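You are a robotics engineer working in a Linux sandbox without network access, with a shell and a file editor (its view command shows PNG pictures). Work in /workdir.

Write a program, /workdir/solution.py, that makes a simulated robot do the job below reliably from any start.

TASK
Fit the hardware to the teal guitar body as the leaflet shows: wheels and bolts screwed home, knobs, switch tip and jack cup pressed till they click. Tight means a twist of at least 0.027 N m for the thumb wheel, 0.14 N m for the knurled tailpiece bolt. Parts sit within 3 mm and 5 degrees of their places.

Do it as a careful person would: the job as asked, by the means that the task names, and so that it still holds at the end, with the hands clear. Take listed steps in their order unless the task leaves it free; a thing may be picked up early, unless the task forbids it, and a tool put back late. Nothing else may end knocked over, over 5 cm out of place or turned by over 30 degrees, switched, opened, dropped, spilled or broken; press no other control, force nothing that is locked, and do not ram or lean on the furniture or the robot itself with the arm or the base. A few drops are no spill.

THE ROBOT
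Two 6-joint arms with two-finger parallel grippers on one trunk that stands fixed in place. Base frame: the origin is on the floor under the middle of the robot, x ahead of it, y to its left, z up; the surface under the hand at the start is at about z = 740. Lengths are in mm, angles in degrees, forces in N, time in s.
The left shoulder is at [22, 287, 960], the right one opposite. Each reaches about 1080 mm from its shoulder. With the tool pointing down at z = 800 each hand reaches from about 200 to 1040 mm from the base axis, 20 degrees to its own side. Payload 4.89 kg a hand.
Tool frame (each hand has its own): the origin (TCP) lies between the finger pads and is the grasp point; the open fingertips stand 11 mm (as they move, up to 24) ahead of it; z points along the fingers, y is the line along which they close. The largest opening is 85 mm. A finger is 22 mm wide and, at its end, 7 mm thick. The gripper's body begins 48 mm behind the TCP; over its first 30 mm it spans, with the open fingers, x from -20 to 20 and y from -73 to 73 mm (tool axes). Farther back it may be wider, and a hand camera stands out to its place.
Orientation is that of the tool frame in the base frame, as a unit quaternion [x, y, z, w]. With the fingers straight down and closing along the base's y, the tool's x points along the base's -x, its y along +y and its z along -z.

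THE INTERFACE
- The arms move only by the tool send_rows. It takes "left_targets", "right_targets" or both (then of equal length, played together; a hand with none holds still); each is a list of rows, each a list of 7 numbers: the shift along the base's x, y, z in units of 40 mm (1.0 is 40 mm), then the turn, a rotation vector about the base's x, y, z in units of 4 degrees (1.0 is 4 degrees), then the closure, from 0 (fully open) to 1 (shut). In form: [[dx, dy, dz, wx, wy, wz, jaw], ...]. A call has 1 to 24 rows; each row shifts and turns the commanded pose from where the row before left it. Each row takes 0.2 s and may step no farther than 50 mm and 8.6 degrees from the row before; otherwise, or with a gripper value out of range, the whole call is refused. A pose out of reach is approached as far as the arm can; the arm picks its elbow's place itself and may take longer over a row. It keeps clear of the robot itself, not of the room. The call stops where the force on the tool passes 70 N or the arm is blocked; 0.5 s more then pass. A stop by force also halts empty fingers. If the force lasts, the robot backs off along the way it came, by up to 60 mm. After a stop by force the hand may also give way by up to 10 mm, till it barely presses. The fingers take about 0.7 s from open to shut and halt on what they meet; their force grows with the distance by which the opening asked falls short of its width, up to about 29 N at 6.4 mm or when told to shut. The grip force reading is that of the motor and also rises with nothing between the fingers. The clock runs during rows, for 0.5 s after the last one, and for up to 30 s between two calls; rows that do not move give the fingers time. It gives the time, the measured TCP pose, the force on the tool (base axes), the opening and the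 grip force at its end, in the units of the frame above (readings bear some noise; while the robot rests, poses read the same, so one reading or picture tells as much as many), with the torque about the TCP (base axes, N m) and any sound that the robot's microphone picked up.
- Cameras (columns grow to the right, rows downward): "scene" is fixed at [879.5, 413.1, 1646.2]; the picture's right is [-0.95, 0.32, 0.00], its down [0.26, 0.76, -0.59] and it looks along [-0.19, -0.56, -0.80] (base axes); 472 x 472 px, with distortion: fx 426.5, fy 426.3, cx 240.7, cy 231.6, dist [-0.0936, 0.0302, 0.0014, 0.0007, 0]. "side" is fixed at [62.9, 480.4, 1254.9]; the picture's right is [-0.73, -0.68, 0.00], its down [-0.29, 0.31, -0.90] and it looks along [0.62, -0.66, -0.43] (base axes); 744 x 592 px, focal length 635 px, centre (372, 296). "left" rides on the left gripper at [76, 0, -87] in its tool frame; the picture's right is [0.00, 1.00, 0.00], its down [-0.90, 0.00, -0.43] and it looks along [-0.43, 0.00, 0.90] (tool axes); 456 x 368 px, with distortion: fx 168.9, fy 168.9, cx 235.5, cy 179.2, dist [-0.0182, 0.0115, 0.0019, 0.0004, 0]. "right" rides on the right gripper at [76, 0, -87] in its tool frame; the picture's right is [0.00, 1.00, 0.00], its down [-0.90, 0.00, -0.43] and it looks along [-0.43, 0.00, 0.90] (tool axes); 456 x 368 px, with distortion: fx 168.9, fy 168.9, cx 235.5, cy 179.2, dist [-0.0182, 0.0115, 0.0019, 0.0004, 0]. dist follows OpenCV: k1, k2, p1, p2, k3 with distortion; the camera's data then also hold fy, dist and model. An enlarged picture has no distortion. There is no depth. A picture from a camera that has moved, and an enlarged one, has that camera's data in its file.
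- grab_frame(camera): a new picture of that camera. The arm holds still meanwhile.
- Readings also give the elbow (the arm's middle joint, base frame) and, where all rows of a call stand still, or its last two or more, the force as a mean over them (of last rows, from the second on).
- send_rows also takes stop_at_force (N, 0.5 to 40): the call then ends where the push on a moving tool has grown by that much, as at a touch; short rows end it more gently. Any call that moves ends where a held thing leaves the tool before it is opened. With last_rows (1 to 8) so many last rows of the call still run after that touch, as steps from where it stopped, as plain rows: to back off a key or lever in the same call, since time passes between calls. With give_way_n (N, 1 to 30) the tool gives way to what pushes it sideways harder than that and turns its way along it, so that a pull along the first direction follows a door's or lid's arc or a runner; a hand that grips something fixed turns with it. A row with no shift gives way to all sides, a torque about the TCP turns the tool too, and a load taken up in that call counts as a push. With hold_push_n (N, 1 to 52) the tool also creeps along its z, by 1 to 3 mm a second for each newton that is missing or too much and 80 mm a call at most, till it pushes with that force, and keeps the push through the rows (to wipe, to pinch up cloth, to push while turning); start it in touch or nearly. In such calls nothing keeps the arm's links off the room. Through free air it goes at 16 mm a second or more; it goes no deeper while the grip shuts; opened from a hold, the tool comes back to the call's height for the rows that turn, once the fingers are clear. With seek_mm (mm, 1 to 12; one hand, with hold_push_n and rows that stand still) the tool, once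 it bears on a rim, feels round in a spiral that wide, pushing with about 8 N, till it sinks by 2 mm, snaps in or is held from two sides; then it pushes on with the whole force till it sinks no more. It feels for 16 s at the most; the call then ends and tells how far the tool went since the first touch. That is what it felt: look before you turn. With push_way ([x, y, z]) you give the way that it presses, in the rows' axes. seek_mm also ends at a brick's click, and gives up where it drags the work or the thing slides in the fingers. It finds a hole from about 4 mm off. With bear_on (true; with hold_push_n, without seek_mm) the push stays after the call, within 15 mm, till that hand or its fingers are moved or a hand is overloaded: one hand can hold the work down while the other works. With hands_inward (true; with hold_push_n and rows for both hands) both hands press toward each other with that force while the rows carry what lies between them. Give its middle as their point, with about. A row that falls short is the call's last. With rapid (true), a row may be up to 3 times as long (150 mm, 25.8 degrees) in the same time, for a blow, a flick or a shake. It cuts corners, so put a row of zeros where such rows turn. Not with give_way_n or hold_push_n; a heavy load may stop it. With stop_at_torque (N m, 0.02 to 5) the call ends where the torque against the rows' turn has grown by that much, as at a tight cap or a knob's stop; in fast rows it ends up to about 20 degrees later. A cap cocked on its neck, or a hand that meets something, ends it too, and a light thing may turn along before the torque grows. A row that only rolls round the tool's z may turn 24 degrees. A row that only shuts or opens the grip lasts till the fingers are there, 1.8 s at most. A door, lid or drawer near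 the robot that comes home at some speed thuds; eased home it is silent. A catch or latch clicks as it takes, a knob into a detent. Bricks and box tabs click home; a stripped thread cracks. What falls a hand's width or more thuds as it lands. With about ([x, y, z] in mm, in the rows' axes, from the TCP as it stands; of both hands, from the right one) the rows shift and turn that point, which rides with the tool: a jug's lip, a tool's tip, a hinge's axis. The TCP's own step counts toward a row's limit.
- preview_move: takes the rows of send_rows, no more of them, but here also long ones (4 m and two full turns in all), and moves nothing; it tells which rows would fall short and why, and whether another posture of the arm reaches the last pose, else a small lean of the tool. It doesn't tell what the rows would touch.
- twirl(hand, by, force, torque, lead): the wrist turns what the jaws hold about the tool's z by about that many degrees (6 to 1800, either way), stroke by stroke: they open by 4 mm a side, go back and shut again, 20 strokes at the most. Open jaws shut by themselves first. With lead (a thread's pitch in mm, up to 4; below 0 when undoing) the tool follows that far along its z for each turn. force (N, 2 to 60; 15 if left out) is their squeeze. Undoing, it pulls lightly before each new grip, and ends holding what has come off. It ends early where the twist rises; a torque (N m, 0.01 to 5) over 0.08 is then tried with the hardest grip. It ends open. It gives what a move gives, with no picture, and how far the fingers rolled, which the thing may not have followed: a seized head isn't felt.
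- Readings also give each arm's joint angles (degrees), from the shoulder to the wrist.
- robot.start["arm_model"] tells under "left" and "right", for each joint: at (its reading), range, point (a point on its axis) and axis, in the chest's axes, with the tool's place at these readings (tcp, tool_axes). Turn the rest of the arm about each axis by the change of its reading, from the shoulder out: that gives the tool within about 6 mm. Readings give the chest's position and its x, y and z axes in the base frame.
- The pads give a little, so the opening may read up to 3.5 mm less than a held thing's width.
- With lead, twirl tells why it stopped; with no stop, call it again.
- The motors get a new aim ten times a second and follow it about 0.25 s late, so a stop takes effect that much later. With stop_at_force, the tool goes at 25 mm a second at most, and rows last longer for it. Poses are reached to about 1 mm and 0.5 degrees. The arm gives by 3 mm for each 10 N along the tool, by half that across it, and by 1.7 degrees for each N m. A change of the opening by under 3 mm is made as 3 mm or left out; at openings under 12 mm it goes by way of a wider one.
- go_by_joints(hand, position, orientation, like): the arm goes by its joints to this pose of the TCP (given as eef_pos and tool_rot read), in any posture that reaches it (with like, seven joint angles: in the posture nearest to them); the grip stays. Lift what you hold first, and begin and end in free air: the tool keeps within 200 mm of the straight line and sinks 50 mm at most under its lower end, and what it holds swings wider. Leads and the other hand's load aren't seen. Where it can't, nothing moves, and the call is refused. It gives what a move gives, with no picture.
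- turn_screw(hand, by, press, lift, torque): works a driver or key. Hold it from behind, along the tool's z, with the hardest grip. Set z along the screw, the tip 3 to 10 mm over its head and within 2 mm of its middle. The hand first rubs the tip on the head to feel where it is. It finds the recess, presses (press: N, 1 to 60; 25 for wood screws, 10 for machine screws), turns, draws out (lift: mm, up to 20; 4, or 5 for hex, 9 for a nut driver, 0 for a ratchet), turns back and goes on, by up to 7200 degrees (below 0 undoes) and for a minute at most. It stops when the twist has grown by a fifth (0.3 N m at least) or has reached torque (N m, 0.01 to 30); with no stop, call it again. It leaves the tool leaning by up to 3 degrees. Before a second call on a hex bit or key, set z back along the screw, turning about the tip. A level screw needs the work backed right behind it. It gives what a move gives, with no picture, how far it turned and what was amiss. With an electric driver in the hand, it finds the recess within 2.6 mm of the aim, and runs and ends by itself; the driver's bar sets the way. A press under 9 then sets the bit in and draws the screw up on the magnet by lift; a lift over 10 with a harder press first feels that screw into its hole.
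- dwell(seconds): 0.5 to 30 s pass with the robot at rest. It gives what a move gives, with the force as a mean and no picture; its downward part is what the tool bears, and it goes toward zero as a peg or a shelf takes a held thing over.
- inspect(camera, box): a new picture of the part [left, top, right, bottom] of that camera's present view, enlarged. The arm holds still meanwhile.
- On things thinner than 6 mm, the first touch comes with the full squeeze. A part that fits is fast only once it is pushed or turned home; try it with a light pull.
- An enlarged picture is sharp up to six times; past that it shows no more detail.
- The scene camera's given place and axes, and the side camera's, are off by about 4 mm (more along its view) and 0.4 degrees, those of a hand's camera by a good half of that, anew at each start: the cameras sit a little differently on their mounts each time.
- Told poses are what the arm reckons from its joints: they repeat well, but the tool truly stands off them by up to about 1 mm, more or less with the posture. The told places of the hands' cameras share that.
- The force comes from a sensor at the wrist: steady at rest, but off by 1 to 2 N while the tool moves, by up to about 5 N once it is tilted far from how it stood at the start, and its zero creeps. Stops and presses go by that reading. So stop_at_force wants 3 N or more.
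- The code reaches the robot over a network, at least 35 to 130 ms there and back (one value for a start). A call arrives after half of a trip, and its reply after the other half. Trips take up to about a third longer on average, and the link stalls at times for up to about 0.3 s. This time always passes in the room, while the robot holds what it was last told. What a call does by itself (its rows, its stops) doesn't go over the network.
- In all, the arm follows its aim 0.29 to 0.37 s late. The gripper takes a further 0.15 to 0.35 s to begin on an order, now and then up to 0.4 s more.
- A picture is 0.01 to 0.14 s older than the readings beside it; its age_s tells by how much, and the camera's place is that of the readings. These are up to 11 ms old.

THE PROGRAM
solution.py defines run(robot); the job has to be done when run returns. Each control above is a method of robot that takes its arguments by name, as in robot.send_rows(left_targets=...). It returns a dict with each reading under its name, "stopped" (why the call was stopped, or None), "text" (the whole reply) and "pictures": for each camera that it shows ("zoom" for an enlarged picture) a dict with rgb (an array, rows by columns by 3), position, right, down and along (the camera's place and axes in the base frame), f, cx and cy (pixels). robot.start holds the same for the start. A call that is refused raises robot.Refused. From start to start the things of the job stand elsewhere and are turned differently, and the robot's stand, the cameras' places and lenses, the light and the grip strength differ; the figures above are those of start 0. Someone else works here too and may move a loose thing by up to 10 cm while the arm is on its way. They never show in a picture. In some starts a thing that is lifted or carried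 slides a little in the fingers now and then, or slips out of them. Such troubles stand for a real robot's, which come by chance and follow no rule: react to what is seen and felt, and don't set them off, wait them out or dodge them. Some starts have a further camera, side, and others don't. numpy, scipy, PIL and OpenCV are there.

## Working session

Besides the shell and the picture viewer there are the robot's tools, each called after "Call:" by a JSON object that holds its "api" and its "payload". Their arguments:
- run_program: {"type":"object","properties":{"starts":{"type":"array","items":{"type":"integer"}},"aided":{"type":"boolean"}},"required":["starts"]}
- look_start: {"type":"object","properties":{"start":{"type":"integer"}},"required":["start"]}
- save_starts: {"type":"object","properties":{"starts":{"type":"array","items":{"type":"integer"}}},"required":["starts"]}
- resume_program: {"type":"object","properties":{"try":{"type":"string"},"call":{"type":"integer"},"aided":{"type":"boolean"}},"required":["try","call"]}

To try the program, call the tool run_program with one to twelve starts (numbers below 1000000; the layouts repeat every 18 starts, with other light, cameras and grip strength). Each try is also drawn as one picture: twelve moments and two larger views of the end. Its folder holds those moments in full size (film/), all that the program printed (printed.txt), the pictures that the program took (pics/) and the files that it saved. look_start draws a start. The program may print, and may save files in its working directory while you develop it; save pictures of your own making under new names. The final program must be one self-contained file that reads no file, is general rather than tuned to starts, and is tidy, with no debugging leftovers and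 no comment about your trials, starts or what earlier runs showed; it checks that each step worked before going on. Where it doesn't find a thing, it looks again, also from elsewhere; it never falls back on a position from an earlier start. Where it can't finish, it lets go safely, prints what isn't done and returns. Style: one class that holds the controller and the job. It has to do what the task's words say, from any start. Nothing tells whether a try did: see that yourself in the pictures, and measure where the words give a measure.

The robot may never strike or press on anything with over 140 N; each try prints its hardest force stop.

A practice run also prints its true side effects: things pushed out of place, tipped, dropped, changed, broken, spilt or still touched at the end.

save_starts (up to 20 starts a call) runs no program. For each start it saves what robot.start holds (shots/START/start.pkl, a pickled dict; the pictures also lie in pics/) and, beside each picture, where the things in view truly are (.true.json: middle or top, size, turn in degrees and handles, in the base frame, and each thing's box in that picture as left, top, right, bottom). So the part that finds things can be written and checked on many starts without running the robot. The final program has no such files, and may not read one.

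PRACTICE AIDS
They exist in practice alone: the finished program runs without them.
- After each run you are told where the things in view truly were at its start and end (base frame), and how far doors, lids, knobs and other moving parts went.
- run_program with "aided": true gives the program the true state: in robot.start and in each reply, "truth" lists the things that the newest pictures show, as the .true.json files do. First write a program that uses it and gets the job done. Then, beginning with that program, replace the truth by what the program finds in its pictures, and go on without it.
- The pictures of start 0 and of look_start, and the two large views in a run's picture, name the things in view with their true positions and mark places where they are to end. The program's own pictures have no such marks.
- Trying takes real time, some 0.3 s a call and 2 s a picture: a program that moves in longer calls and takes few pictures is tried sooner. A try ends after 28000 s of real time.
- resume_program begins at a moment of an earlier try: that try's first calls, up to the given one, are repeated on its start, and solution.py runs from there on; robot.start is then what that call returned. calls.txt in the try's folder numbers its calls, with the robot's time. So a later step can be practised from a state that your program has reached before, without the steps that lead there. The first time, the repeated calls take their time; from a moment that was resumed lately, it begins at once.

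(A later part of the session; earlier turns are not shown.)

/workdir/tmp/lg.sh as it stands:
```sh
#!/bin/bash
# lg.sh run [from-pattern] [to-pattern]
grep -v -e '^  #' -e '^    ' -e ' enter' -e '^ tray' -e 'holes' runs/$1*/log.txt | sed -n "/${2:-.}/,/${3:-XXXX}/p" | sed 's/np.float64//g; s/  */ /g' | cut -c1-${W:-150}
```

Call:
{"api": "run_program", "payload": {"starts": [90,91,93,99,102,103,104,105,106,107,94,95], "aided": true}}

```text
start 90: the program ran to its end; ended at 843 s after 446 calls; force stops 0; side effects: none; picture: runs/023_start90/film.png
truly, at the start (base frame, mm): cream pickup middle [913.0, -495.0, 754.0], turned -41.0 degrees; cream pickup middle [796.0, -477.0, 754.0], turned 98.0 degrees; six-saddle bridge middle [513.0, -372.0, 746.0], turned 170.0 degrees; tailpiece middle [630.0, -509.0, 746.0], turned 146.0 degrees; cream switch ring middle [682.0, 145.0, 765.0], turned -90.0 degrees; thumb wheel middle [730.0, 170.0, 766.0], turned -90.0 degrees; knurled tailpiece bolt middle [845.0, 170.0, 758.0], turned -90.0 degrees; orange ribbed knob middle [575.0, 171.0, 748.0], turned -162.0 degrees; black ribbed knob middle [577.0, 100.0, 748.0], turned -2.0 degrees; thumb wheel middle [743.0, 132.0, 758.0], turned -95.0 degrees; knurled tailpiece bolt middle [845.0, 120.0, 758.0], turned -90.0 degrees; orange ribbed knob middle [918.0, 149.0, 748.0], turned 89.0 degrees; black ribbed knob middle [697.0, 211.0, 748.0], turned 80.0 degrees; cream switch tip middle [672.0, 116.0, 761.0], turned 73.0 degrees; jack cup middle [785.0, 120.0, 759.0], turned -90.0 degrees; teal guitar body middle [710.0, -173.0, 775.0], turned -90.0 degrees
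truly, at the end (base frame, mm): cream pickup middle [710.0, -258.0, 783.0], turned -90.0 degrees; cream pickup middle [710.0, -162.0, 783.0], turned 90.0 degrees; six-saddle bridge middle [710.0, -120.0, 799.0], turned 90.0 degrees; tailpiece middle [710.0, -74.0, 791.0], turned 90.0 degrees; cream switch ring middle [682.0, 145.0, 765.0], turned -90.0 degrees; thumb wheel middle [747.0, -120.0, 790.0], turned -89.0 degrees; knurled tailpiece bolt middle [845.0, 170.0, 758.0], turned -90.0 degrees; orange ribbed knob middle [575.0, 171.0, 748.0], turned -162.0 degrees; black ribbed knob middle [577.0, 100.0, 748.0], turned -2.0 degrees; thumb wheel middle [673.0, -120.0, 790.0], turned -125.0 degrees; knurled tailpiece bolt middle [845.0, 120.0, 758.0], turned -90.0 degrees; orange ribbed knob middle [918.0, 149.0, 748.0], turned 89.0 degrees; black ribbed knob middle [697.0, 211.0, 748.0], turned 80.0 degrees; cream switch tip middle [672.0, 116.0, 761.0], turned 73.0 degrees; jack cup middle [785.0, 120.0, 759.0], turned -90.0 degrees; teal guitar body middle [710.0, -173.0, 775.0], turned -90.0 degrees
T pickup its site is out of reach
T tailpiece the fingers did not close on it
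stop after 6

start 91: the program ran to its end; ended at 590 s after 329 calls; force stops 0; side effects: none; picture: runs/023_start91/film.png
truly, at the start (base frame, mm): cream pickup middle [873.0, -621.0, 754.0], turned 106.0 degrees; cream pickup middle [734.0, -644.0, 754.0], turned 8.0 degrees; six-saddle bridge middle [652.0, -620.0, 746.0], turned 119.0 degrees; tailpiece middle [554.0, -608.0, 746.0], turned -44.0 degrees; cream switch ring middle [682.0, -5.0, 765.0], turned -90.0 degrees; thumb wheel middle [730.0, 20.0, 766.0], turned -90.0 degrees; knurled tailpiece bolt middle [845.0, 20.0, 758.0], turned -90.0 degrees; orange ribbed knob middle [609.0, -46.0, 748.0], turned -67.0 degrees; black ribbed knob middle [925.0, 44.0, 748.0], turned -29.0 degrees; thumb wheel middle [730.0, -30.0, 766.0], turned -90.0 degrees; knurled tailpiece bolt middle [845.0, -30.0, 758.0], turned -90.0 degrees; orange ribbed knob middle [592.0, 79.0, 748.0], turned -108.0 degrees; black ribbed knob middle [534.0, -53.0, 748.0], turned 16.0 degrees; cream switch tip middle [784.0, -9.0, 761.0], turned -136.0 degrees; jack cup middle [785.0, -30.0, 759.0], turned -90.0 degrees; teal guitar body middle [710.0, -322.0, 775.0], turned -90.0 degrees
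truly, at the end (base frame, mm): cream pickup middle [710.0, -408.0, 783.0], turned 90.0 degrees; cream pickup middle [710.0, -312.0, 783.0], turned 90.0 degrees; six-saddle bridge middle [711.0, -270.0, 799.0], turned 90.0 degrees; tailpiece middle [710.0, -224.0, 791.0], turned -90.0 degrees; cream switch ring middle [682.0, -5.0, 765.0], turned -90.0 degrees; thumb wheel middle [747.0, -270.0, 790.0], turned -90.0 degrees; knurled tailpiece bolt middle [845.0, 20.0, 758.0], turned -90.0 degrees; orange ribbed knob middle [609.0, -46.0, 748.0], turned -67.0 degrees; black ribbed knob middle [925.0, 44.0, 748.0], turned -29.0 degrees; thumb wheel middle [673.0, -270.0, 790.0], turned -89.0 degrees; knurled tailpiece bolt middle [845.0, -30.0, 758.0], turned -90.0 degrees; orange ribbed knob middle [592.0, 79.0, 748.0], turned -108.0 degrees; black ribbed knob middle [534.0, -53.0, 748.0], turned 16.0 degrees; cream switch tip middle [784.0, -9.0, 761.0], turned -136.0 degrees; jack cup middle [785.0, -30.0, 759.0], turned -90.0 degrees; teal guitar body middle [710.0, -322.0, 775.0], turned -90.0 degrees
stop after 6

start 93: the program ran to its end; ended at 426 s after 193 calls; force stops 0; side effects: none; picture: runs/023_start93/film.png
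truly, at the start (base frame, mm): cream pickup middle [948.0, -608.0, 754.0], turned -87.0 degrees; cream pickup middle [840.0, -591.0, 754.0], turned 150.0 degrees; six-saddle bridge middle [730.0, -600.0, 746.0], turned -150.0 degrees; tailpiece middle [639.0, -585.0, 746.0], turned 4.0 degrees; cream switch ring middle [732.0, 45.0, 765.0], turned -90.0 degrees; thumb wheel middle [780.0, 70.0, 766.0], turned -90.0 degrees; knurled tailpiece bolt middle [895.0, 70.0, 758.0], turned -90.0 degrees; orange ribbed knob middle [620.0, 18.0, 748.0], turned -88.0 degrees; black ribbed knob middle [992.0, 94.0, 748.0], turned 118.0 degrees; thumb wheel middle [780.0, 20.0, 766.0], turned -90.0 degrees; knurled tailpiece bolt middle [895.0, 20.0, 758.0], turned -90.0 degrees; orange ribbed knob middle [630.0, 90.0, 748.0], turned 75.0 degrees; black ribbed knob middle [678.0, 2.0, 748.0], turned -142.0 degrees; cream switch tip middle [763.0, 5.0, 761.0], turned 155.0 degrees; jack cup middle [835.0, 20.0, 759.0], turned -90.0 degrees; teal guitar body middle [760.0, -272.0, 775.0], turned -90.0 degrees
truly, at the end (base frame, mm): cream pickup middle [1025.0, -650.0, 754.0], turned -87.0 degrees; cream pickup middle [760.0, -262.0, 783.0], turned 90.0 degrees; six-saddle bridge middle [730.0, -600.0, 746.0], turned -150.0 degrees; tailpiece middle [639.0, -585.0, 746.0], turned 4.0 degrees; cream switch ring middle [732.0, 45.0, 765.0], turned -90.0 degrees; thumb wheel middle [780.0, 70.0, 766.0], turned -90.0 degrees; knurled tailpiece bolt middle [895.0, 70.0, 758.0], turned -90.0 degrees; orange ribbed knob middle [620.0, 18.0, 748.0], turned -88.0 degrees; black ribbed knob middle [992.0, 94.0, 748.0], turned 118.0 degrees; thumb wheel middle [780.0, 20.0, 766.0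], turned -90.0 degrees; knurled tailpiece bolt middle [895.0, 20.0, 758.0], turned -90.0 degrees; orange ribbed knob middle [630.0, 90.0, 748.0], turned 75.0 degrees; black ribbed knob middle [678.0, 2.0, 748.0], turned -142.0 degrees; cream switch tip middle [763.0, 5.0, 761.0], turned 155.0 degrees; jack cup middle [835.0, 20.0, 759.0], turned -90.0 degrees; black plug middle [650.0, 309.0, 746.0], turned 129.0 degrees
T pickup it is no longer there
T pickup there is no way to take it
T pickup there is no way to take it
T pickup there is no way to take it
T pickup there is no way to take it
T pickup there is no way to take it
T pickup there is no way to take it
T pickup there is no way to take it
Stopped at the pickup: there is no way to take it. Not done: pickup, thumb wheel, thumb wheel, bridge, tailpiece, tailpiece bolt, tailpiece bolt, orange knob, orange knob, black knob, black knob, switch ring, switch tip, jack cup.

start 99: the program ran to its end; ended at 913 s after 502 calls; force stops 0; side effects: none; picture: runs/023_start99/film.png
truly, at the start (base frame, mm): cream pickup middle [857.0, -499.0, 754.0], turned -90.0 degrees; cream pickup middle [853.0, -579.0, 754.0], turned 17.0 degrees; six-saddle bridge middle [607.0, -525.0, 746.0], turned -156.0 degrees; tailpiece middle [704.0, -538.0, 746.0], turned -102.0 degrees; cream switch ring middle [732.0, 95.0, 765.0], turned -90.0 degrees; thumb wheel middle [780.0, 120.0, 766.0], turned -90.0 degrees; knurled tailpiece bolt middle [895.0, 120.0, 758.0], turned -90.0 degrees; orange ribbed knob middle [656.0, 111.0, 748.0], turned -147.0 degrees; black ribbed knob middle [588.0, 236.0, 748.0], turned -121.0 degrees; thumb wheel middle [780.0, 70.0, 766.0], turned -90.0 degrees; knurled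 tailpiece bolt middle [895.0, 70.0, 758.0], turned -90.0 degrees; orange ribbed knob middle [608.0, 111.0, 748.0], turned -20.0 degrees; black ribbed knob middle [564.0, -35.0, 748.0], turned 134.0 degrees; cream switch tip middle [756.0, 136.0, 761.0], turned 0.0 degrees; jack cup middle [835.0, 70.0, 759.0], turned -90.0 degrees; black lead middle [669.0, 266.0, 743.0]
truly, at the end (base frame, mm): cream pickup middle [761.0, -211.0, 783.0], turned -90.0 degrees; cream pickup middle [760.0, -308.0, 783.0], turned 90.0 degrees; six-saddle bridge middle [761.0, -170.0, 799.0], turned -90.0 degrees; tailpiece middle [760.0, -124.0, 791.0], turned -90.0 degrees; cream switch ring middle [732.0, 95.0, 765.0], turned -90.0 degrees; thumb wheel middle [797.0, -170.0, 790.0], turned 93.0 degrees; knurled tailpiece bolt middle [895.0, 120.0, 758.0], turned -90.0 degrees; orange ribbed knob middle [656.0, 111.0, 748.0], turned -147.0 degrees; black ribbed knob middle [588.0, 236.0, 748.0], turned -121.0 degrees; thumb wheel middle [723.0, -170.0, 790.0], turned -90.0 degrees; knurled tailpiece bolt middle [895.0, 70.0, 758.0], turned -90.0 degrees; orange ribbed knob middle [608.0, 111.0, 748.0], turned -20.0 degrees; black ribbed knob middle [564.0, -35.0, 748.0], turned 134.0 degrees; cream switch tip middle [756.0, 136.0, 761.0], turned 0.0 degrees; jack cup middle [835.0, 70.0, 759.0], turned -90.0 degrees; teal guitar body middle [760.0, -223.0, 775.0], turned -90.0 degrees
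T thumb wheel the fingers did not close on it
T tailpiece it lies too awkwardly
stop after 6

start 102: the program ran to its end; ended at 637 s after 363 calls; force stops 0; side effects: none; picture: runs/023_start102/film.png
truly, at the start (base frame, mm): cream pickup middle [662.0, -573.0, 754.0], turned -176.0 degrees; cream pickup middle [824.0, -581.0, 754.0], turned 63.0 degrees; six-saddle bridge middle [480.0, -549.0, 746.0], turned -88.0 degrees; tailpiece middle [558.0, -622.0, 746.0], turned 43.0 degrees; cream switch ring middle [582.0, 45.0, 765.0], turned -90.0 degrees; thumb wheel middle [630.0, 70.0, 766.0], turned -90.0 degrees; knurled tailpiece bolt middle [745.0, 70.0, 758.0], turned -90.0 degrees; orange ribbed knob middle [415.0, -78.0, 748.0], turned -98.0 degrees; black ribbed knob middle [413.0, -178.0, 748.0], turned 140.0 degrees; thumb wheel middle [675.0, 62.0, 758.0], turned -79.0 degrees; knurled tailpiece bolt middle [745.0, 20.0, 758.0], turned -90.0 degrees; orange ribbed knob middle [638.0, 133.0, 748.0], turned 75.0 degrees; black ribbed knob middle [517.0, 16.0, 748.0], turned -142.0 degrees; cream switch tip middle [714.0, 51.0, 761.0], turned -101.0 degrees; jack cup middle [685.0, 20.0, 759.0], turned -90.0 degrees; teal guitar body middle [610.0, -272.0, 775.0], turned -90.0 degrees
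truly, at the end (base frame, mm): cream pickup middle [610.0, -262.0, 783.0], turned -90.0 degrees; cream pickup middle [610.0, -358.0, 783.0], turned 90.0 degrees; six-saddle bridge middle [609.0, -220.0, 799.0], turned -90.0 degrees; tailpiece middle [609.0, -173.0, 791.0], turned 90.0 degrees; cream switch ring middle [582.0, 45.0, 765.0], turned -90.0 degrees; thumb wheel middle [573.0, -220.0, 790.0], turned -90.0 degrees; knurled tailpiece bolt middle [745.0, 70.0, 758.0], turned -90.0 degrees; orange ribbed knob middle [415.0, -78.0, 748.0], turned -98.0 degrees; black ribbed knob middle [413.0, -178.0, 748.0], turned 140.0 degrees; thumb wheel middle [647.0, -220.0, 790.0], turned -94.0 degrees; knurled tailpiece bolt middle [745.0, 20.0, 758.0], turned -90.0 degrees; orange ribbed knob middle [638.0, 133.0, 748.0], turned 75.0 degrees; black ribbed knob middle [517.0, 16.0, 748.0], turned -142.0 degrees; cream switch tip middle [714.0, 51.0, 761.0], turned -101.0 degrees; jack cup middle [685.0, 20.0, 759.0], turned -90.0 degrees; teal guitar body middle [610.0, -272.0, 775.0], turned -90.0 degrees
T bridge the fingers met something
T bridge the fingers met something
stop after 6

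start 103: the program ran to its end; ended at 1193 s after 625 calls; force stops 0; side effects: none; picture: runs/023_start103/film.png
truly, at the start (base frame, mm): cream pickup middle [628.0, -492.0, 754.0], turned 27.0 degrees; cream pickup middle [956.0, -460.0, 754.0], turned -168.0 degrees; six-saddle bridge middle [530.0, -463.0, 746.0], turned 92.0 degrees; tailpiece middle [504.0, -521.0, 746.0], turned 108.0 degrees; cream switch ring middle [632.0, 145.0, 765.0], turned -90.0 degrees; thumb wheel middle [680.0, 170.0, 766.0], turned -90.0 degrees; knurled tailpiece bolt middle [795.0, 170.0, 758.0], turned -90.0 degrees; orange ribbed knob middle [517.0, 158.0, 748.0], turned -140.0 degrees; black ribbed knob middle [867.0, 181.0, 748.0], turned -76.0 degrees; thumb wheel middle [685.0, 131.0, 763.0], turned -93.0 degrees; knurled tailpiece bolt middle [795.0, 120.0, 758.0], turned -90.0 degrees; orange ribbed knob middle [746.0, 230.0, 748.0], turned 169.0 degrees; black ribbed knob middle [541.0, 226.0, 748.0], turned -41.0 degrees; cream switch tip middle [621.0, 183.0, 761.0], turned -53.0 degrees; jack cup middle [735.0, 120.0, 759.0], turned -90.0 degrees; black lead middle [569.0, 316.0, 743.0]
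truly, at the end (base frame, mm): cream pickup middle [660.0, -162.0, 783.0], turned 90.0 degrees; cream pickup middle [660.0, -258.0, 783.0], turned -90.0 degrees; six-saddle bridge middle [660.0, -119.0, 799.0], turned 90.0 degrees; tailpiece middle [642.0, -189.0, 791.0], turned 90.0 degrees; cream switch ring middle [632.0, 145.0, 765.0], turned -90.0 degrees; thumb wheel middle [697.0, -120.0, 790.0], turned -91.0 degrees; knurled tailpiece bolt middle [795.0, 170.0, 758.0], turned -90.0 degrees; orange ribbed knob middle [517.0, 158.0, 748.0], turned -140.0 degrees; black ribbed knob middle [867.0, 181.0, 748.0], turned -76.0 degrees; thumb wheel middle [623.0, -120.0, 790.0], turned 0.0 degrees; knurled tailpiece bolt middle [795.0, 120.0, 758.0], turned -90.0 degrees; orange ribbed knob middle [746.0, 230.0, 748.0], turned 169.0 degrees; black ribbed knob middle [541.0, 226.0, 748.0], turned -41.0 degrees; cream switch tip middle [621.0, 183.0, 761.0], turned -53.0 degrees; jack cup middle [735.0, 120.0, 759.0], turned -90.0 degrees; black plug middle [550.0, 409.0, 746.0], turned 129.0 degrees
T thumb wheel the fingers did not close on it
T thumb wheel it lies too awkwardly
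T thumb wheel it lies too awkwardly
T thumb wheel it lies too awkwardly
T bridge the fingers met something
T tailpiece it lies too awkwardly
T tailpiece it lies too awkwardly
T tailpiece it lies too awkwardly
T tailpiece it lies too awkwardly
T tailpiece it lies too awkwardly
T tailpiece it lies too awkwardly
T tailpiece it lies too awkwardly
Stopped at the tailpiece: it lies too awkwardly. Not done: tailpiece, tailpiece bolt, tailpiece bolt, orange knob, orange knob, black knob, black knob, switch ring, switch tip, jack cup.

start 104: the program ran to its end; ended at 2063 s after 973 calls; force stops 0; side effects: tr chart was pushed out of place; picture: runs/023_start104/film.png
truly, at the start (base frame, mm): cream pickup middle [803.0, -443.0, 754.0], turned -92.0 degrees; cream pickup middle [843.0, -527.0, 754.0], turned -150.0 degrees; six-saddle bridge middle [926.0, -471.0, 746.0], turned -29.0 degrees; tailpiece middle [669.0, -493.0, 746.0], turned 129.0 degrees; cream switch ring middle [732.0, 145.0, 765.0], turned -90.0 degrees; thumb wheel middle [780.0, 170.0, 766.0], turned -90.0 degrees; knurled tailpiece bolt middle [895.0, 170.0, 758.0], turned -90.0 degrees; orange ribbed knob middle [592.0, 103.0, 748.0], turned -142.0 degrees; black ribbed knob middle [639.0, 169.0, 748.0], turned -138.0 degrees; thumb wheel middle [780.0, 120.0, 766.0], turned -90.0 degrees; knurled tailpiece bolt middle [895.0, 120.0, 758.0], turned -90.0 degrees; orange ribbed knob middle [699.0, 229.0, 748.0], turned -144.0 degrees; black ribbed knob middle [998.0, 113.0, 748.0], turned -92.0 degrees; cream switch tip middle [771.0, 145.0, 761.0], turned 170.0 degrees; jack cup middle [835.0, 120.0, 759.0], turned -90.0 degrees; black lead middle [669.0, 316.0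, 743.0]
truly, at the end (base frame, mm): cream pickup middle [760.0, -162.0, 783.0], turned -90.0 degrees; cream pickup middle [760.0, -258.0, 783.0], turned -90.0 degrees; six-saddle bridge middle [748.0, -158.0, 803.0], turned -90.0 degrees; tailpiece middle [669.0, -493.0, 746.0], turned 129.0 degrees; cream switch ring middle [732.0, 145.0, 765.0], turned -90.0 degrees; thumb wheel middle [797.0, -120.0, 790.0], turned -129.0 degrees; knurled tailpiece bolt middle [895.0, 170.0, 758.0], turned -90.0 degrees; orange ribbed knob middle [592.0, 103.0, 748.0], turned -142.0 degrees; black ribbed knob middle [639.0, 169.0, 748.0], turned -138.0 degrees; thumb wheel middle [723.0, -120.0, 790.0], turned -60.0 degrees; knurled tailpiece bolt middle [895.0, 120.0, 758.0], turned -90.0 degrees; orange ribbed knob middle [699.0, 229.0, 748.0], turned -144.0 degrees; black ribbed knob middle [998.0, 113.0, 748.0], turned -92.0 degrees; cream switch tip middle [771.0, 145.0, 761.0], turned 170.0 degrees; jack cup middle [835.0, 120.0, 759.0], turned -90.0 degrees; black plug middle [650.0, 409.0, 746.0], turned 129.0 degrees
T pickup it is no longer there
T bridge it lies too awkwardly
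T bridge the fingers met something
T bridge it is no longer there
T bridge it is no longer there
T bridge the fingers met something
T bridge it is no longer there
T bridge it is no longer there
Stopped at the bridge: it is no longer there. Not done: bridge, tailpiece, tailpiece bolt, tailpiece bolt, orange knob, orange knob, black knob, black knob, switch ring, switch tip, jack cup.

start 105: the program ran to its end; ended at 598 s after 349 calls; force stops 0; side effects: none; picture: runs/023_start105/film.png
truly, at the start (base frame, mm): cream pickup middle [697.0, -717.0, 754.0], turned -142.0 degrees; cream pickup middle [587.0, -727.0, 754.0], turned 176.0 degrees; six-saddle bridge middle [478.0, -683.0, 746.0], turned 52.0 degrees; tailpiece middle [394.0, -697.0, 746.0], turned 14.0 degrees; cream switch ring middle [532.0, -55.0, 765.0], turned -90.0 degrees; thumb wheel middle [580.0, -30.0, 766.0], turned -90.0 degrees; knurled tailpiece bolt middle [695.0, -30.0, 758.0], turned -90.0 degrees; orange ribbed knob middle [460.0, -81.0, 748.0], turned -99.0 degrees; black ribbed knob middle [753.0, -83.0, 748.0], turned -13.0 degrees; thumb wheel middle [580.0, -80.0, 766.0], turned -90.0 degrees; knurled tailpiece bolt middle [695.0, -80.0, 758.0], turned -90.0 degrees; orange ribbed knob middle [525.0, 28.0, 748.0], turned 95.0 degrees; black ribbed knob middle [415.0, -18.0, 748.0], turned -92.0 degrees; cream switch tip middle [558.0, -85.0, 761.0], turned 79.0 degrees; jack cup middle [635.0, -80.0, 759.0], turned -90.0 degrees; teal guitar body middle [560.0, -372.0, 775.0], turned -90.0 degrees
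truly, at the end (base frame, mm): cream pickup middle [560.0, -458.0, 783.0], turned -90.0 degrees; cream pickup middle [561.0, -362.0, 783.0], turned -90.0 degrees; six-saddle bridge middle [561.0, -320.0, 799.0], turned 90.0 degrees; tailpiece middle [560.0, -274.0, 791.0], turned 90.0 degrees; cream switch ring middle [532.0, -55.0, 765.0], turned -90.0 degrees; thumb wheel middle [597.0, -320.0, 790.0], turned -174.0 degrees; knurled tailpiece bolt middle [695.0, -30.0, 758.0], turned -90.0 degrees; orange ribbed knob middle [460.0, -81.0, 748.0], turned -99.0 degrees; black ribbed knob middle [753.0, -83.0, 748.0], turned -13.0 degrees; thumb wheel middle [523.0, -320.0, 790.0], turned 59.0 degrees; knurled tailpiece bolt middle [695.0, -80.0, 758.0], turned -90.0 degrees; orange ribbed knob middle [525.0, 28.0, 748.0], turned 95.0 degrees; black ribbed knob middle [415.0, -18.0, 748.0], turned -92.0 degrees; cream switch tip middle [558.0, -85.0, 761.0], turned 79.0 degrees; jack cup middle [635.0, -80.0, 759.0], turned -90.0 degrees; teal guitar body middle [560.0, -373.0, 775.0], turned -90.0 degrees
stop after 6

start 106: the program ran to its end; ended at 3163 s after 1287 calls; force stops 0; side effects: none; picture: runs/023_start106/film.png
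truly, at the start (base frame, mm): cream pickup middle [738.0, -464.0, 754.0], turned -125.0 degrees; cream pickup middle [885.0, -481.0, 754.0], turned 114.0 degrees; six-saddle bridge middle [569.0, -438.0, 746.0], turned -93.0 degrees; tailpiece middle [547.0, -511.0, 746.0], turned -61.0 degrees; cream switch ring middle [632.0, 145.0, 765.0], turned -90.0 degrees; thumb wheel middle [680.0, 170.0, 766.0], turned -90.0 degrees; knurled tailpiece bolt middle [795.0, 170.0, 758.0], turned -90.0 degrees; orange ribbed knob middle [588.0, 217.0, 748.0], turned -112.0 degrees; black ribbed knob middle [504.0, 246.0, 748.0], turned 142.0 degrees; thumb wheel middle [692.0, 132.0, 758.0], turned -96.0 degrees; knurled tailpiece bolt middle [795.0, 120.0, 758.0], turned -90.0 degrees; orange ribbed knob middle [710.0, 253.0, 748.0], turned -114.0 degrees; black ribbed knob middle [501.0, 118.0, 748.0], turned 18.0 degrees; cream switch tip middle [650.0, 74.0, 745.0], turned -10.0 degrees; jack cup middle [735.0, 120.0, 759.0], turned -90.0 degrees; black lead middle [569.0, 316.0, 743.0]
truly, at the end (base frame, mm): cream pickup middle [660.0, -162.0, 783.0], turned -90.0 degrees; cream pickup middle [660.0, -258.0, 783.0], turned 91.0 degrees; six-saddle bridge middle [668.0, -3.0, 791.0], turned 91.0 degrees; tailpiece middle [547.0, -511.0, 746.0], turned -61.0 degrees; cream switch ring middle [632.0, 145.0, 765.0], turned -90.0 degrees; thumb wheel middle [697.0, -120.0, 790.0], turned -178.0 degrees; knurled tailpiece bolt middle [795.0, 170.0, 758.0], turned -90.0 degrees; orange ribbed knob middle [588.0, 217.0, 748.0], turned -112.0 degrees; black ribbed knob middle [504.0, 246.0, 748.0], turned 142.0 degrees; thumb wheel middle [623.0, -120.0, 790.0], turned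 -119.0 degrees; knurled tailpiece bolt middle [795.0, 120.0, 758.0], turned -90.0 degrees; orange ribbed knob middle [710.0, 253.0, 748.0], turned -114.0 degrees; black ribbed knob middle [501.0, 118.0, 748.0], turned 18.0 degrees; cream switch tip middle [650.0, 74.0, 745.0], turned -10.0 degrees; jack cup middle [735.0, 120.0, 759.0], turned -90.0 degrees; black plug middle [550.0, 409.0, 746.0], turned 129.0 degrees
T thumb wheel it lies too awkwardly
T bridge there is no good hold on it
T bridge there is no good hold on it
T bridge there is no good hold on it
T bridge there is no good hold on it
T bridge there is no good hold on it
T bridge there is no good hold on it
T bridge there is no good hold on it
Stopped at the bridge: there is no good hold on it. Not done: bridge, tailpiece, tailpiece bolt, tailpiece bolt, orange knob, orange knob, black knob, black knob, switch ring, switch tip, jack cup.

start 107: the program ran to its end; ended at 385 s after 196 calls; force stops 0; side effects: none; picture: runs/023_start107/film.png
truly, at the start (base frame, mm): cream pickup middle [878.0, -349.0, 754.0], turned -86.0 degrees; cream pickup middle [692.0, -488.0, 754.0], turned 52.0 degrees; six-saddle bridge middle [860.0, -504.0, 746.0], turned 115.0 degrees; tailpiece middle [548.0, -524.0, 746.0], turned -138.0 degrees; cream switch ring middle [582.0, 145.0, 765.0], turned -90.0 degrees; thumb wheel middle [630.0, 170.0, 766.0], turned -90.0 degrees; knurled tailpiece bolt middle [745.0, 170.0, 758.0], turned -90.0 degrees; orange ribbed knob middle [513.0, 150.0, 748.0], turned -3.0 degrees; black ribbed knob middle [470.0, 270.0, 748.0], turned 9.0 degrees; thumb wheel middle [643.0, 132.0, 758.0], turned -92.0 degrees; knurled tailpiece bolt middle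 [745.0, 120.0, 758.0], turned -90.0 degrees; orange ribbed knob middle [521.0, 225.0, 748.0], turned -160.0 degrees; black ribbed knob middle [615.0, 222.0, 748.0], turned 47.0 degrees; cream switch tip middle [611.0, 140.0, 761.0], turned -154.0 degrees; jack cup middle [685.0, 120.0, 759.0], turned -90.0 degrees; black lead middle [519.0, 316.0, 743.0]
truly, at the end (base frame, mm): cream pickup middle [799.0, -203.0, 756.0], turned 170.0 degrees; cream pickup middle [692.0, -488.0, 754.0], turned 52.0 degrees; six-saddle bridge middle [860.0, -504.0, 746.0], turned 115.0 degrees; tailpiece middle [548.0, -524.0, 746.0], turned -138.0 degrees; cream switch ring middle [582.0, 145.0, 765.0], turned -90.0 degrees; thumb wheel middle [630.0, 170.0, 766.0], turned -90.0 degrees; knurled tailpiece bolt middle [745.0, 170.0, 758.0], turned -90.0 degrees; orange ribbed knob middle [513.0, 150.0, 748.0], turned -3.0 degrees; black ribbed knob middle [470.0, 270.0, 748.0], turned 9.0 degrees; thumb wheel middle [643.0, 132.0, 758.0], turned -92.0 degrees; knurled tailpiece bolt middle [745.0, 120.0, 758.0], turned -90.0 degrees; orange ribbed knob middle [521.0, 225.0, 748.0], turned -160.0 degrees; black ribbed knob middle [615.0, 222.0, 748.0], turned 47.0 degrees; cream switch tip middle [611.0, 140.0, 761.0], turned -154.0 degrees; jack cup middle [685.0, 120.0, 759.0], turned -90.0 degrees; black plug middle [500.0, 409.0, 746.0], turned 129.0 degrees
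T pickup it lies too awkwardly
T pickup it lies too awkwardly
T pickup it lies too awkwardly
T pickup it lies too awkwardly
T pickup it lies too awkwardly
T pickup it lies too awkwardly
T pickup it lies too awkwardly
Stopped at the pickup: it lies too awkwardly. Not done: pickup, pickup, thumb wheel, thumb wheel, bridge, tailpiece, tailpiece bolt, tailpiece bolt, orange knob, orange knob, black knob, black knob, switch ring, switch tip, jack cup.

start 94: the program ran to its end; ended at 1765 s after 872 calls; force stops 0; side effects: bh tail on the floor; picture: runs/023_start94/film.png
truly, at the start (base frame, mm): cream pickup middle [929.0, -605.0, 754.0], turned 153.0 degrees; cream pickup middle [800.0, -593.0, 754.0], turned -7.0 degrees; six-saddle bridge middle [565.0, -589.0, 746.0], turned -120.0 degrees; tailpiece middle [680.0, -618.0, 746.0], turned -96.0 degrees; cream switch ring middle [682.0, 45.0, 765.0], turned -90.0 degrees; thumb wheel middle [730.0, 70.0, 766.0], turned -90.0 degrees; knurled tailpiece bolt middle [845.0, 70.0, 758.0], turned -90.0 degrees; orange ribbed knob middle [580.0, 122.0, 748.0], turned 134.0 degrees; black ribbed knob middle [571.0, 57.0, 748.0], turned -80.0 degrees; thumb wheel middle [730.0, 20.0, 766.0], turned -90.0 degrees; knurled tailpiece bolt middle [845.0, 20.0, 758.0], turned -90.0 degrees; orange ribbed knob middle [800.0, 136.0, 748.0], turned -98.0 degrees; black ribbed knob middle [748.0, 140.0, 748.0], turned 171.0 degrees; cream switch tip middle [670.0, 22.0, 761.0], turned -136.0 degrees; jack cup middle [785.0, 20.0, 759.0], turned -90.0 degrees; black lead middle [619.0, 216.0, 743.0]
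truly, at the end (base frame, mm): cream pickup middle [710.0, -358.0, 783.0], turned 90.0 degrees; cream pickup middle [710.0, -262.0, 783.0], turned -90.0 degrees; six-saddle bridge middle [710.0, -219.0, 799.0], turned -90.0 degrees; tailpiece middle [421.0, -204.0, 6.0], turned -58.0 degrees; cream switch ring middle [682.0, 45.0, 765.0], turned -90.0 degrees; thumb wheel middle [747.0, -220.0, 790.0], turned -90.0 degrees; knurled tailpiece bolt middle [845.0, 70.0, 758.0], turned -90.0 degrees; orange ribbed knob middle [580.0, 122.0, 748.0], turned 134.0 degrees; black ribbed knob middle [571.0, 57.0, 748.0], turned -80.0 degrees; thumb wheel middle [673.0, -220.0, 790.0], turned -91.0 degrees; knurled tailpiece bolt middle [845.0, 20.0, 758.0], turned -90.0 degrees; orange ribbed knob middle [800.0, 136.0, 748.0], turned -98.0 degrees; black ribbed knob middle [748.0, 140.0, 748.0], turned 171.0 degrees; cream switch tip middle [670.0, 22.0, 761.0], turned -136.0 degrees; jack cup middle [785.0, 20.0, 759.0], turned -90.0 degrees; black plug middle [600.0, 309.0, 746.0], turned 129.0 degrees
T tailpiece it is no longer there
T tailpiece the fingers did not close on it
T tailpiece the fingers did not close on it
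T tailpiece the fingers met something
T tailpiece it is no longer there
T tailpiece the fingers met something
T tailpiece the fingers did not close on it
Stopped at the tailpiece: the fingers did not close on it. Not done: tailpiece, tailpiece bolt, tailpiece bolt, orange knob, orange knob, black knob, black knob, switch ring, switch tip, jack cup.

start 95: the program ran to its end; ended at 2318 s after 921 calls; force stops 0; side effects: none; picture: runs/023_start95/film.png
truly, at the start (base frame, mm): cream pickup middle [811.0, -546.0, 754.0], turned 80.0 degrees; cream pickup middle [651.0, -548.0, 754.0], turned 24.0 degrees; six-saddle bridge middle [551.0, -530.0, 746.0], turned 94.0 degrees; tailpiece middle [479.0, -594.0, 746.0], turned -53.0 degrees; cream switch ring middle [582.0, 95.0, 765.0], turned -90.0 degrees; thumb wheel middle [630.0, 120.0, 766.0], turned -90.0 degrees; knurled tailpiece bolt middle [745.0, 120.0, 758.0], turned -90.0 degrees; orange ribbed knob middle [443.0, 159.0, 748.0], turned -6.0 degrees; black ribbed knob middle [515.0, 162.0, 748.0], turned -138.0 degrees; thumb wheel middle [630.0, 70.0, 766.0], turned -90.0 degrees; knurled tailpiece bolt middle [745.0, 70.0, 758.0], turned -90.0 degrees; orange ribbed knob middle [415.0, -99.0, 748.0], turned 130.0 degrees; black ribbed knob middle [453.0, 47.0, 748.0], turned -26.0 degrees; cream switch tip middle [597.0, 51.0, 761.0], turned -57.0 degrees; jack cup middle [685.0, 70.0, 759.0], turned -90.0 degrees; black lead middle [519.0, 266.0, 743.0]
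truly, at the end (base frame, mm): cream pickup middle [610.0, -308.0, 783.0], turned 90.0 degrees; cream pickup middle [610.0, -212.0, 783.0], turned 89.0 degrees; six-saddle bridge middle [620.0, -49.0, 791.0], turned -90.0 degrees; tailpiece middle [479.0, -594.0, 746.0], turned -53.0 degrees; cream switch ring middle [582.0, 95.0, 765.0], turned -90.0 degrees; thumb wheel middle [647.0, -170.0, 790.0], turned -90.0 degrees; knurled tailpiece bolt middle [745.0, 120.0, 758.0], turned -90.0 degrees; orange ribbed knob middle [443.0, 159.0, 748.0], turned -6.0 degrees; black ribbed knob middle [515.0, 162.0, 748.0], turned -138.0 degrees; thumb wheel middle [573.0, -170.0, 790.0], turned -91.0 degrees; knurled tailpiece bolt middle [745.0, 70.0, 758.0], turned -90.0 degrees; orange ribbed knob middle [415.0, -99.0, 748.0], turned 130.0 degrees; black ribbed knob middle [453.0, 47.0, 748.0], turned -26.0 degrees; cream switch tip middle [597.0, 51.0, 761.0], turned -57.0 degrees; jack cup middle [685.0, 70.0, 759.0], turned -90.0 degrees; black plug middle [500.0, 359.0, 746.0], turned 129.0 degrees
T bridge the fingers met something
T bridge there is no good hold on it
T bridge there is no good hold on it
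T bridge there is no good hold on it
T bridge there is no good hold on it
T bridge it is not on its site
T bridge there is no good hold on it
Stopped at the bridge: there is no good hold on it. Not done: bridge, tailpiece, tailpiece bolt, tailpiece bolt, orange knob, orange knob, black knob, black knob, switch ring, switch tip, jack cup.
```

```bash
cd /workdir; cat > tmp/ev.sh <<'E'
#!/bin/bash
W=${W:-140} tmp/lg.sh $1 "$2" "$3" | grep -e DROPPED -e TROUBLE -e examine -e "=== step" -e drag -e plan -e sight $4 | grep -v "on purpose" | uniq
E
chmod +x tmp/ev.sh; for r in 93 107; do echo "--- $r"; tmp/ev.sh 023_start$r | head -24; done; echo --- 94;  tmp/ev.sh 023_start94 "step tailpiece" | head -50; echo --- 104;  tmp/ev.sh 023_start104 "step bridge" | head -50
```

```text
--- 93
 === step pickup 0 call 52
 plan right [60.29 20. 0. ] [ 841.89 -586.48 779.66] 49.0 True 0.0
[15] sight pickup [1.34 0.31 0.57] 0.0 0.91
 DROPPED tumbling pickup [ 712.52 -172.68 834.78]
 === step pickup 1 call 63
[20] examine pickup [ 709.33 -194.43 799.67] 0.0 0.87 1.97
 plan right [-8.67 -0. 0. ] [ 709.33 -194.43 822.97] 49.0 True 0.0
[21] sight pickup [ 0.03 -0.18 -0.25] 0.0 0.98
 === step pickup 0 call 91
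 plan right [-41.87 -40. 0. ] [ 945.68 -606.22 768.13] 85 False 0.0
[25] sight pickup [-8.8 -9.11 -0.03] 0.0 0.15
 TROUBLE it is no longer there
 === step pickup 1 call 93
[29] examine pickup [1025.63 -648.85 754.07] 0.0 0.96 1.41
 TROUBLE there is no way to take it
 === step pickup 2 call 107
[33] examine pickup [1025.67 -648.69 754.16] 0.0 0.95 1.35
 TROUBLE there is no way to take it
 === step pickup 3 call 121
[37] examine pickup [1025.55 -648.82 754.33] 0.0 0.95 1.35
 TROUBLE there is no way to take it
 === step pickup 4 call 135
[41] examine pickup [1025.63 -648.69 754.19] 0.0 0.96 1.35
 TROUBLE there is no way to take it
--- 107
 === step pickup 0 call 54
 plan right [ 3.81 -20. 0. ] [ 871.69 -349.32 779.87] 49.0 True 0.0
[15] sight pickup [ 1.13 -0.05 0.49] 0.0 0.96
 DROPPED pickup [ 673.2 -173.7 910.7]
 === step pickup 1 call 62
[20] examine pickup [ 796.78 -202.8 755.88] 3.6 0.87 1.8
 drag right [ 796.78 -202.8 770.79] [-32.89 11.97 0. ] 0 0
 TROUBLE it lies too awkwardly
 === step pickup 2 call 79
[25] examine pickup [ 797.12 -202.94 756.15] 3.96 0.94 1.81
 drag right [ 797.12 -202.94 771.2 ] [-32.89 11.97 0. ] 0 0
 TROUBLE it lies too awkwardly
 === step pickup 3 call 98
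[30] examine pickup [ 797.37 -203.15 756.05] 3.96 0.94 1.87
 drag right [ 797.37 -203.15 771.09] [-32.89 11.97 0. ] 0 0
 TROUBLE it lies too awkwardly
 === step pickup 4 call 117
[35] examine pickup [ 797.82 -203.09 755.66] 3.54 0.88 1.8
 drag right [ 797.82 -203.09 770.58] [-35. 0. 0.] 0 0
 TROUBLE it lies too awkwardly
 === step pickup 5 call 136
[40] examine pickup [ 799.23 -203.58 755.76] 3.93 0.94 1.82
 drag right [ 799.23 -203.58 770.79] [-32.89 11.97 0. ] 0 0
 TROUBLE it lies too awkwardly
--- 94
 === step tailpiece 0 call 333
 plan right [-36.3 -35. -0. ] [ 672.01 -612.22 767.56] 47.49 False 0.0
[47] sight tailpiece [ 0.37 0.1 -0.68] 0.0 0.77
 DROPPED tumbling tailpiece [ 567.87 -171.28 827.98]
 === step tailpiece 1 call 343
[52] examine switch tip [668.88 22.43 761.3 ] 84.0 0.6 1.23
[54] examine tailpiece [591.57 -48.09 769.69] 110.18 0.49 1.2
[56] examine switch tip [546.97 -53.31 749.48] 82.32 0.37 0.99
[58] examine tailpiece [570.97 -62.86 772.87] 110.05 0.0 0.92
[60] examine switch tip [586.4 -88.23 782.43] 14.38 0.0 0.75
[63] examine tailpiece [ 544.02 -332.94 754.43] 98.36 0.66 1.01
[66] examine switch tip [668.78 22.23 761.71] 84.0 0.69 1.39
[70] examine tailpiece [865.56 -83.14 774.35] 77.83 0.62 1.3
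 plan right [ 92.38 -10.54 -12.38] [858.38 -82.13 807.64] 27.0 False 35.0
[71] sight tailpiece [ 0.44 -7.85 -0.15] 78.87 0.48
 plan right [-86.95 14.83 11.52] [859.44 -88.87 807.57] 19.0 False 35.0
[72] sight tailpiece [-5.19 -3.72 21.03] 90.0 0.51
 plan right [-89.92 0. 0. ] [860.96 -94.71 820.28] 27.0 False 35.0
[73] sight tailpiece [5.89 4.81 0.01] 90.0 0.33
 TROUBLE it is no longer there
 === step tailpiece 2 call 414
[80] examine tailpiece [865.55 -84.86 773.38] 77.55 0.64 1.27
 plan right [ 91.58 -6.32 -12.53] [858.23 -81.31 806.47] 27.0 False 35.0
[81] sight tailpiece [ 0.7 -9.44 -0.07] 78.77 0.47
 plan right [-88.72 5.83 11.28] [858.46 -77.85 812.39] 27.0 False 35.0
[82] sight tailpiece [ 0.13 10.15 -0.01] 79.08 0.73
 TROUBLE the fingers did not close on it
 === step tailpiece 3 call 447
[90] examine tailpiece [864.2 -79.24 779.97] 77.59 0.59 1.26
[92] examine tailpiece [ 870.19 -314.2 752.99] 77.68 0.63 1.11
[97] examine tailpiece [926.41 401.9 748.97] 90.0 0.51 1.2
[99] examine tailpiece [977.06 331.14 748.27] 96.02 0.0 0.83
[102] examine tailpiece [497.96 424.16 748.94] 101.13 0.46 1.05
[105] examine tailpiece [ 864.87 -345.78 777.72] 77.6 0.65 1.11
[107] examine tailpiece [ 869.64 -369.43 756.14] 77.6 0.61 1.06
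[111] examine tailpiece [ 416.52 -358.78 746.17] 175.09 0.0 1.02
 plan right [ 92.56 -11.79 -12.69] [856.83 -81.71 813.42] 27.0 False 35.0
[112] sight tailpiece [ 0.66 -14.74 0.15] 78.81 0.47
 plan right [-87.56 11.8 11.43] [856.6 -85.25 821.86] 27.0 False 35.0
[113] sight tailpiece [ 0.17 10.12 0.1 ] 79.32 0.72
 TROUBLE the fingers did not close on it
 === step tailpiece 4 call 554
[121] examine tailpiece [ 869.71 -307.91 755.68] 77.57 0.67 1.07
[125] examine tailpiece [ 544.06 -333.49 753.91] 97.93 0.67 0.96
[128] examine tailpiece [930.01 465.78 750.34] 109.36 0.49 1.31
[130] examine tailpiece [930.78 373.8 755.35] 100.41 0.66 1.28
 plan left [-89.2 0.97 10.41] [926.01 373.3 781.33] 27.0 False 35.0
[131] sight tailpiece [ 0.48 10.82 -0.23] 96.58 0.73
 TROUBLE the fingers met something
 === step tailpiece 5 call 618
--- 104
 === step bridge 0 call 369
 plan right [76.61 20. 0. ] [ 927.97 -464.03 767.52] 33.35 False 0.0
[61] sight bridge [-0.62 -0.52 -0.17] 0.0 0.86
 plan right [0.01 0. 0. ] [ 740.53 -208.89 810.35] 27.0 True 0.0
[63] sight bridge [-0.44 0.18 -0.34] 0.0 0.9
 DROPPED bridge [759.5 -81.2 850.3]
 === step bridge 1 call 389
[69] examine bridge [ 494.81 -338.42 753.95] 111.52 0.0 0.97
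[71] examine bridge [ 551.12 -354.72 746.57] 90.0 0.42 0.93
[76] examine bridge [550.94 291.95 746.51] 90.0 0.42 0.83
[80] examine bridge [ 508.18 -448.6 746.73] 125.64 0.0 0.95
[82] examine bridge [ 550.32 -480.03 744.42] 107.25 0.4 0.91
[83] examine bridge [ 544.36 -496.23 746.47] 90.0 0.44 0.83
[87] examine bridge [ 626.65 -332.33 787.28] 112.85 0.0 1.02
[91] examine bridge [973.9 469.91 760.43] 152.68 0.64 1.2
[93] examine bridge [998.28 429.77 777.57] 94.5 0.47 0.77
 plan left [-86.56 10.25 18.43] [966.5 462.16 783.07] 27.0 False 118.0
[94] sight bridge [ 5.13 15.07 -15.06] 140.0 0.52
 drag left [981.32 482.67 755.32] [-35. 0. 0.] 20 135
 TROUBLE it lies too awkwardly
 === step bridge 2 call 501
[99] examine bridge [982.01 677.06 750.43] 160.86 0.62 1.17
[101] examine bridge [989.14 498.14 746.62] 140.0 0.56 1.16
[103] examine bridge [1024.18 431.6 760.12] 158.58 0.41 1.07
[106] examine bridge [762.23 469.56 748.75] 107.46 0.46 1.08
[108] examine bridge [1022.32 437.03 763.67] 146.28 0.0 0.77
[114] examine bridge [549.61 261.3 748.14] 169.82 0.51 0.96
[116] examine bridge [550.59 289.74 746.51] 90.0 0.43 0.89
[120] examine bridge [ 493.33 -342.22 744.44] 111.55 0.0 0.96
[123] examine bridge [ 918.71 -254.14 764.99] 150.71 0.57 1.03
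[125] examine bridge [ 544.26 -505.71 746.48] 90.0 0.46 0.83
[128] examine bridge [ 622.18 -325.47 792.2 ] 130.02 0.0 1.02
 plan left [-89.02 -0.06 19.14] [974.31 676.95 772.61] 27.0 False 118.0
[129] sight bridge [ -1.85 -4.6 -10.37] 90.0 0.52
 plan left [ 75.92 -25. -0. ] [983.91 670.09 772.09] 33.35 False 35.0
[130] sight bridge [ 2.5 -7.5 -0.17] 90.0 0.59
 TROUBLE the fingers met something
 === step bridge 3 call 624
[134] examine bridge [1011.47 768.89 746.26] 90.0 0.67 1.21
 plan left [ 43.94 -30. -0. ] [1008.54 766.08 772.04] 54.38 False 35.0
[135] sight bridge [ 9.81 14.77 0.03] 90.0 0.2
 TROUBLE it is no longer there
 === step bridge 4 call 646
[139] examine bridge [1017.06 784.11 746.49] 90.0 0.62 1.33
 plan left [ 43.36 -35. 0. ] [1012.91 780.18 771.96] 54.38 False 35.0
[140] sight bridge [9.83 7.23 0.1 ] 90.0 0.18
 TROUBLE it is no longer there
 === step bridge 5 call 668
[145] examine bridge [823.17 892.31 753.33] 78.18 0.48 0.89
[148] examine bridge [1010.24 485.86 750.15] 162.11 0.57 1.19
```

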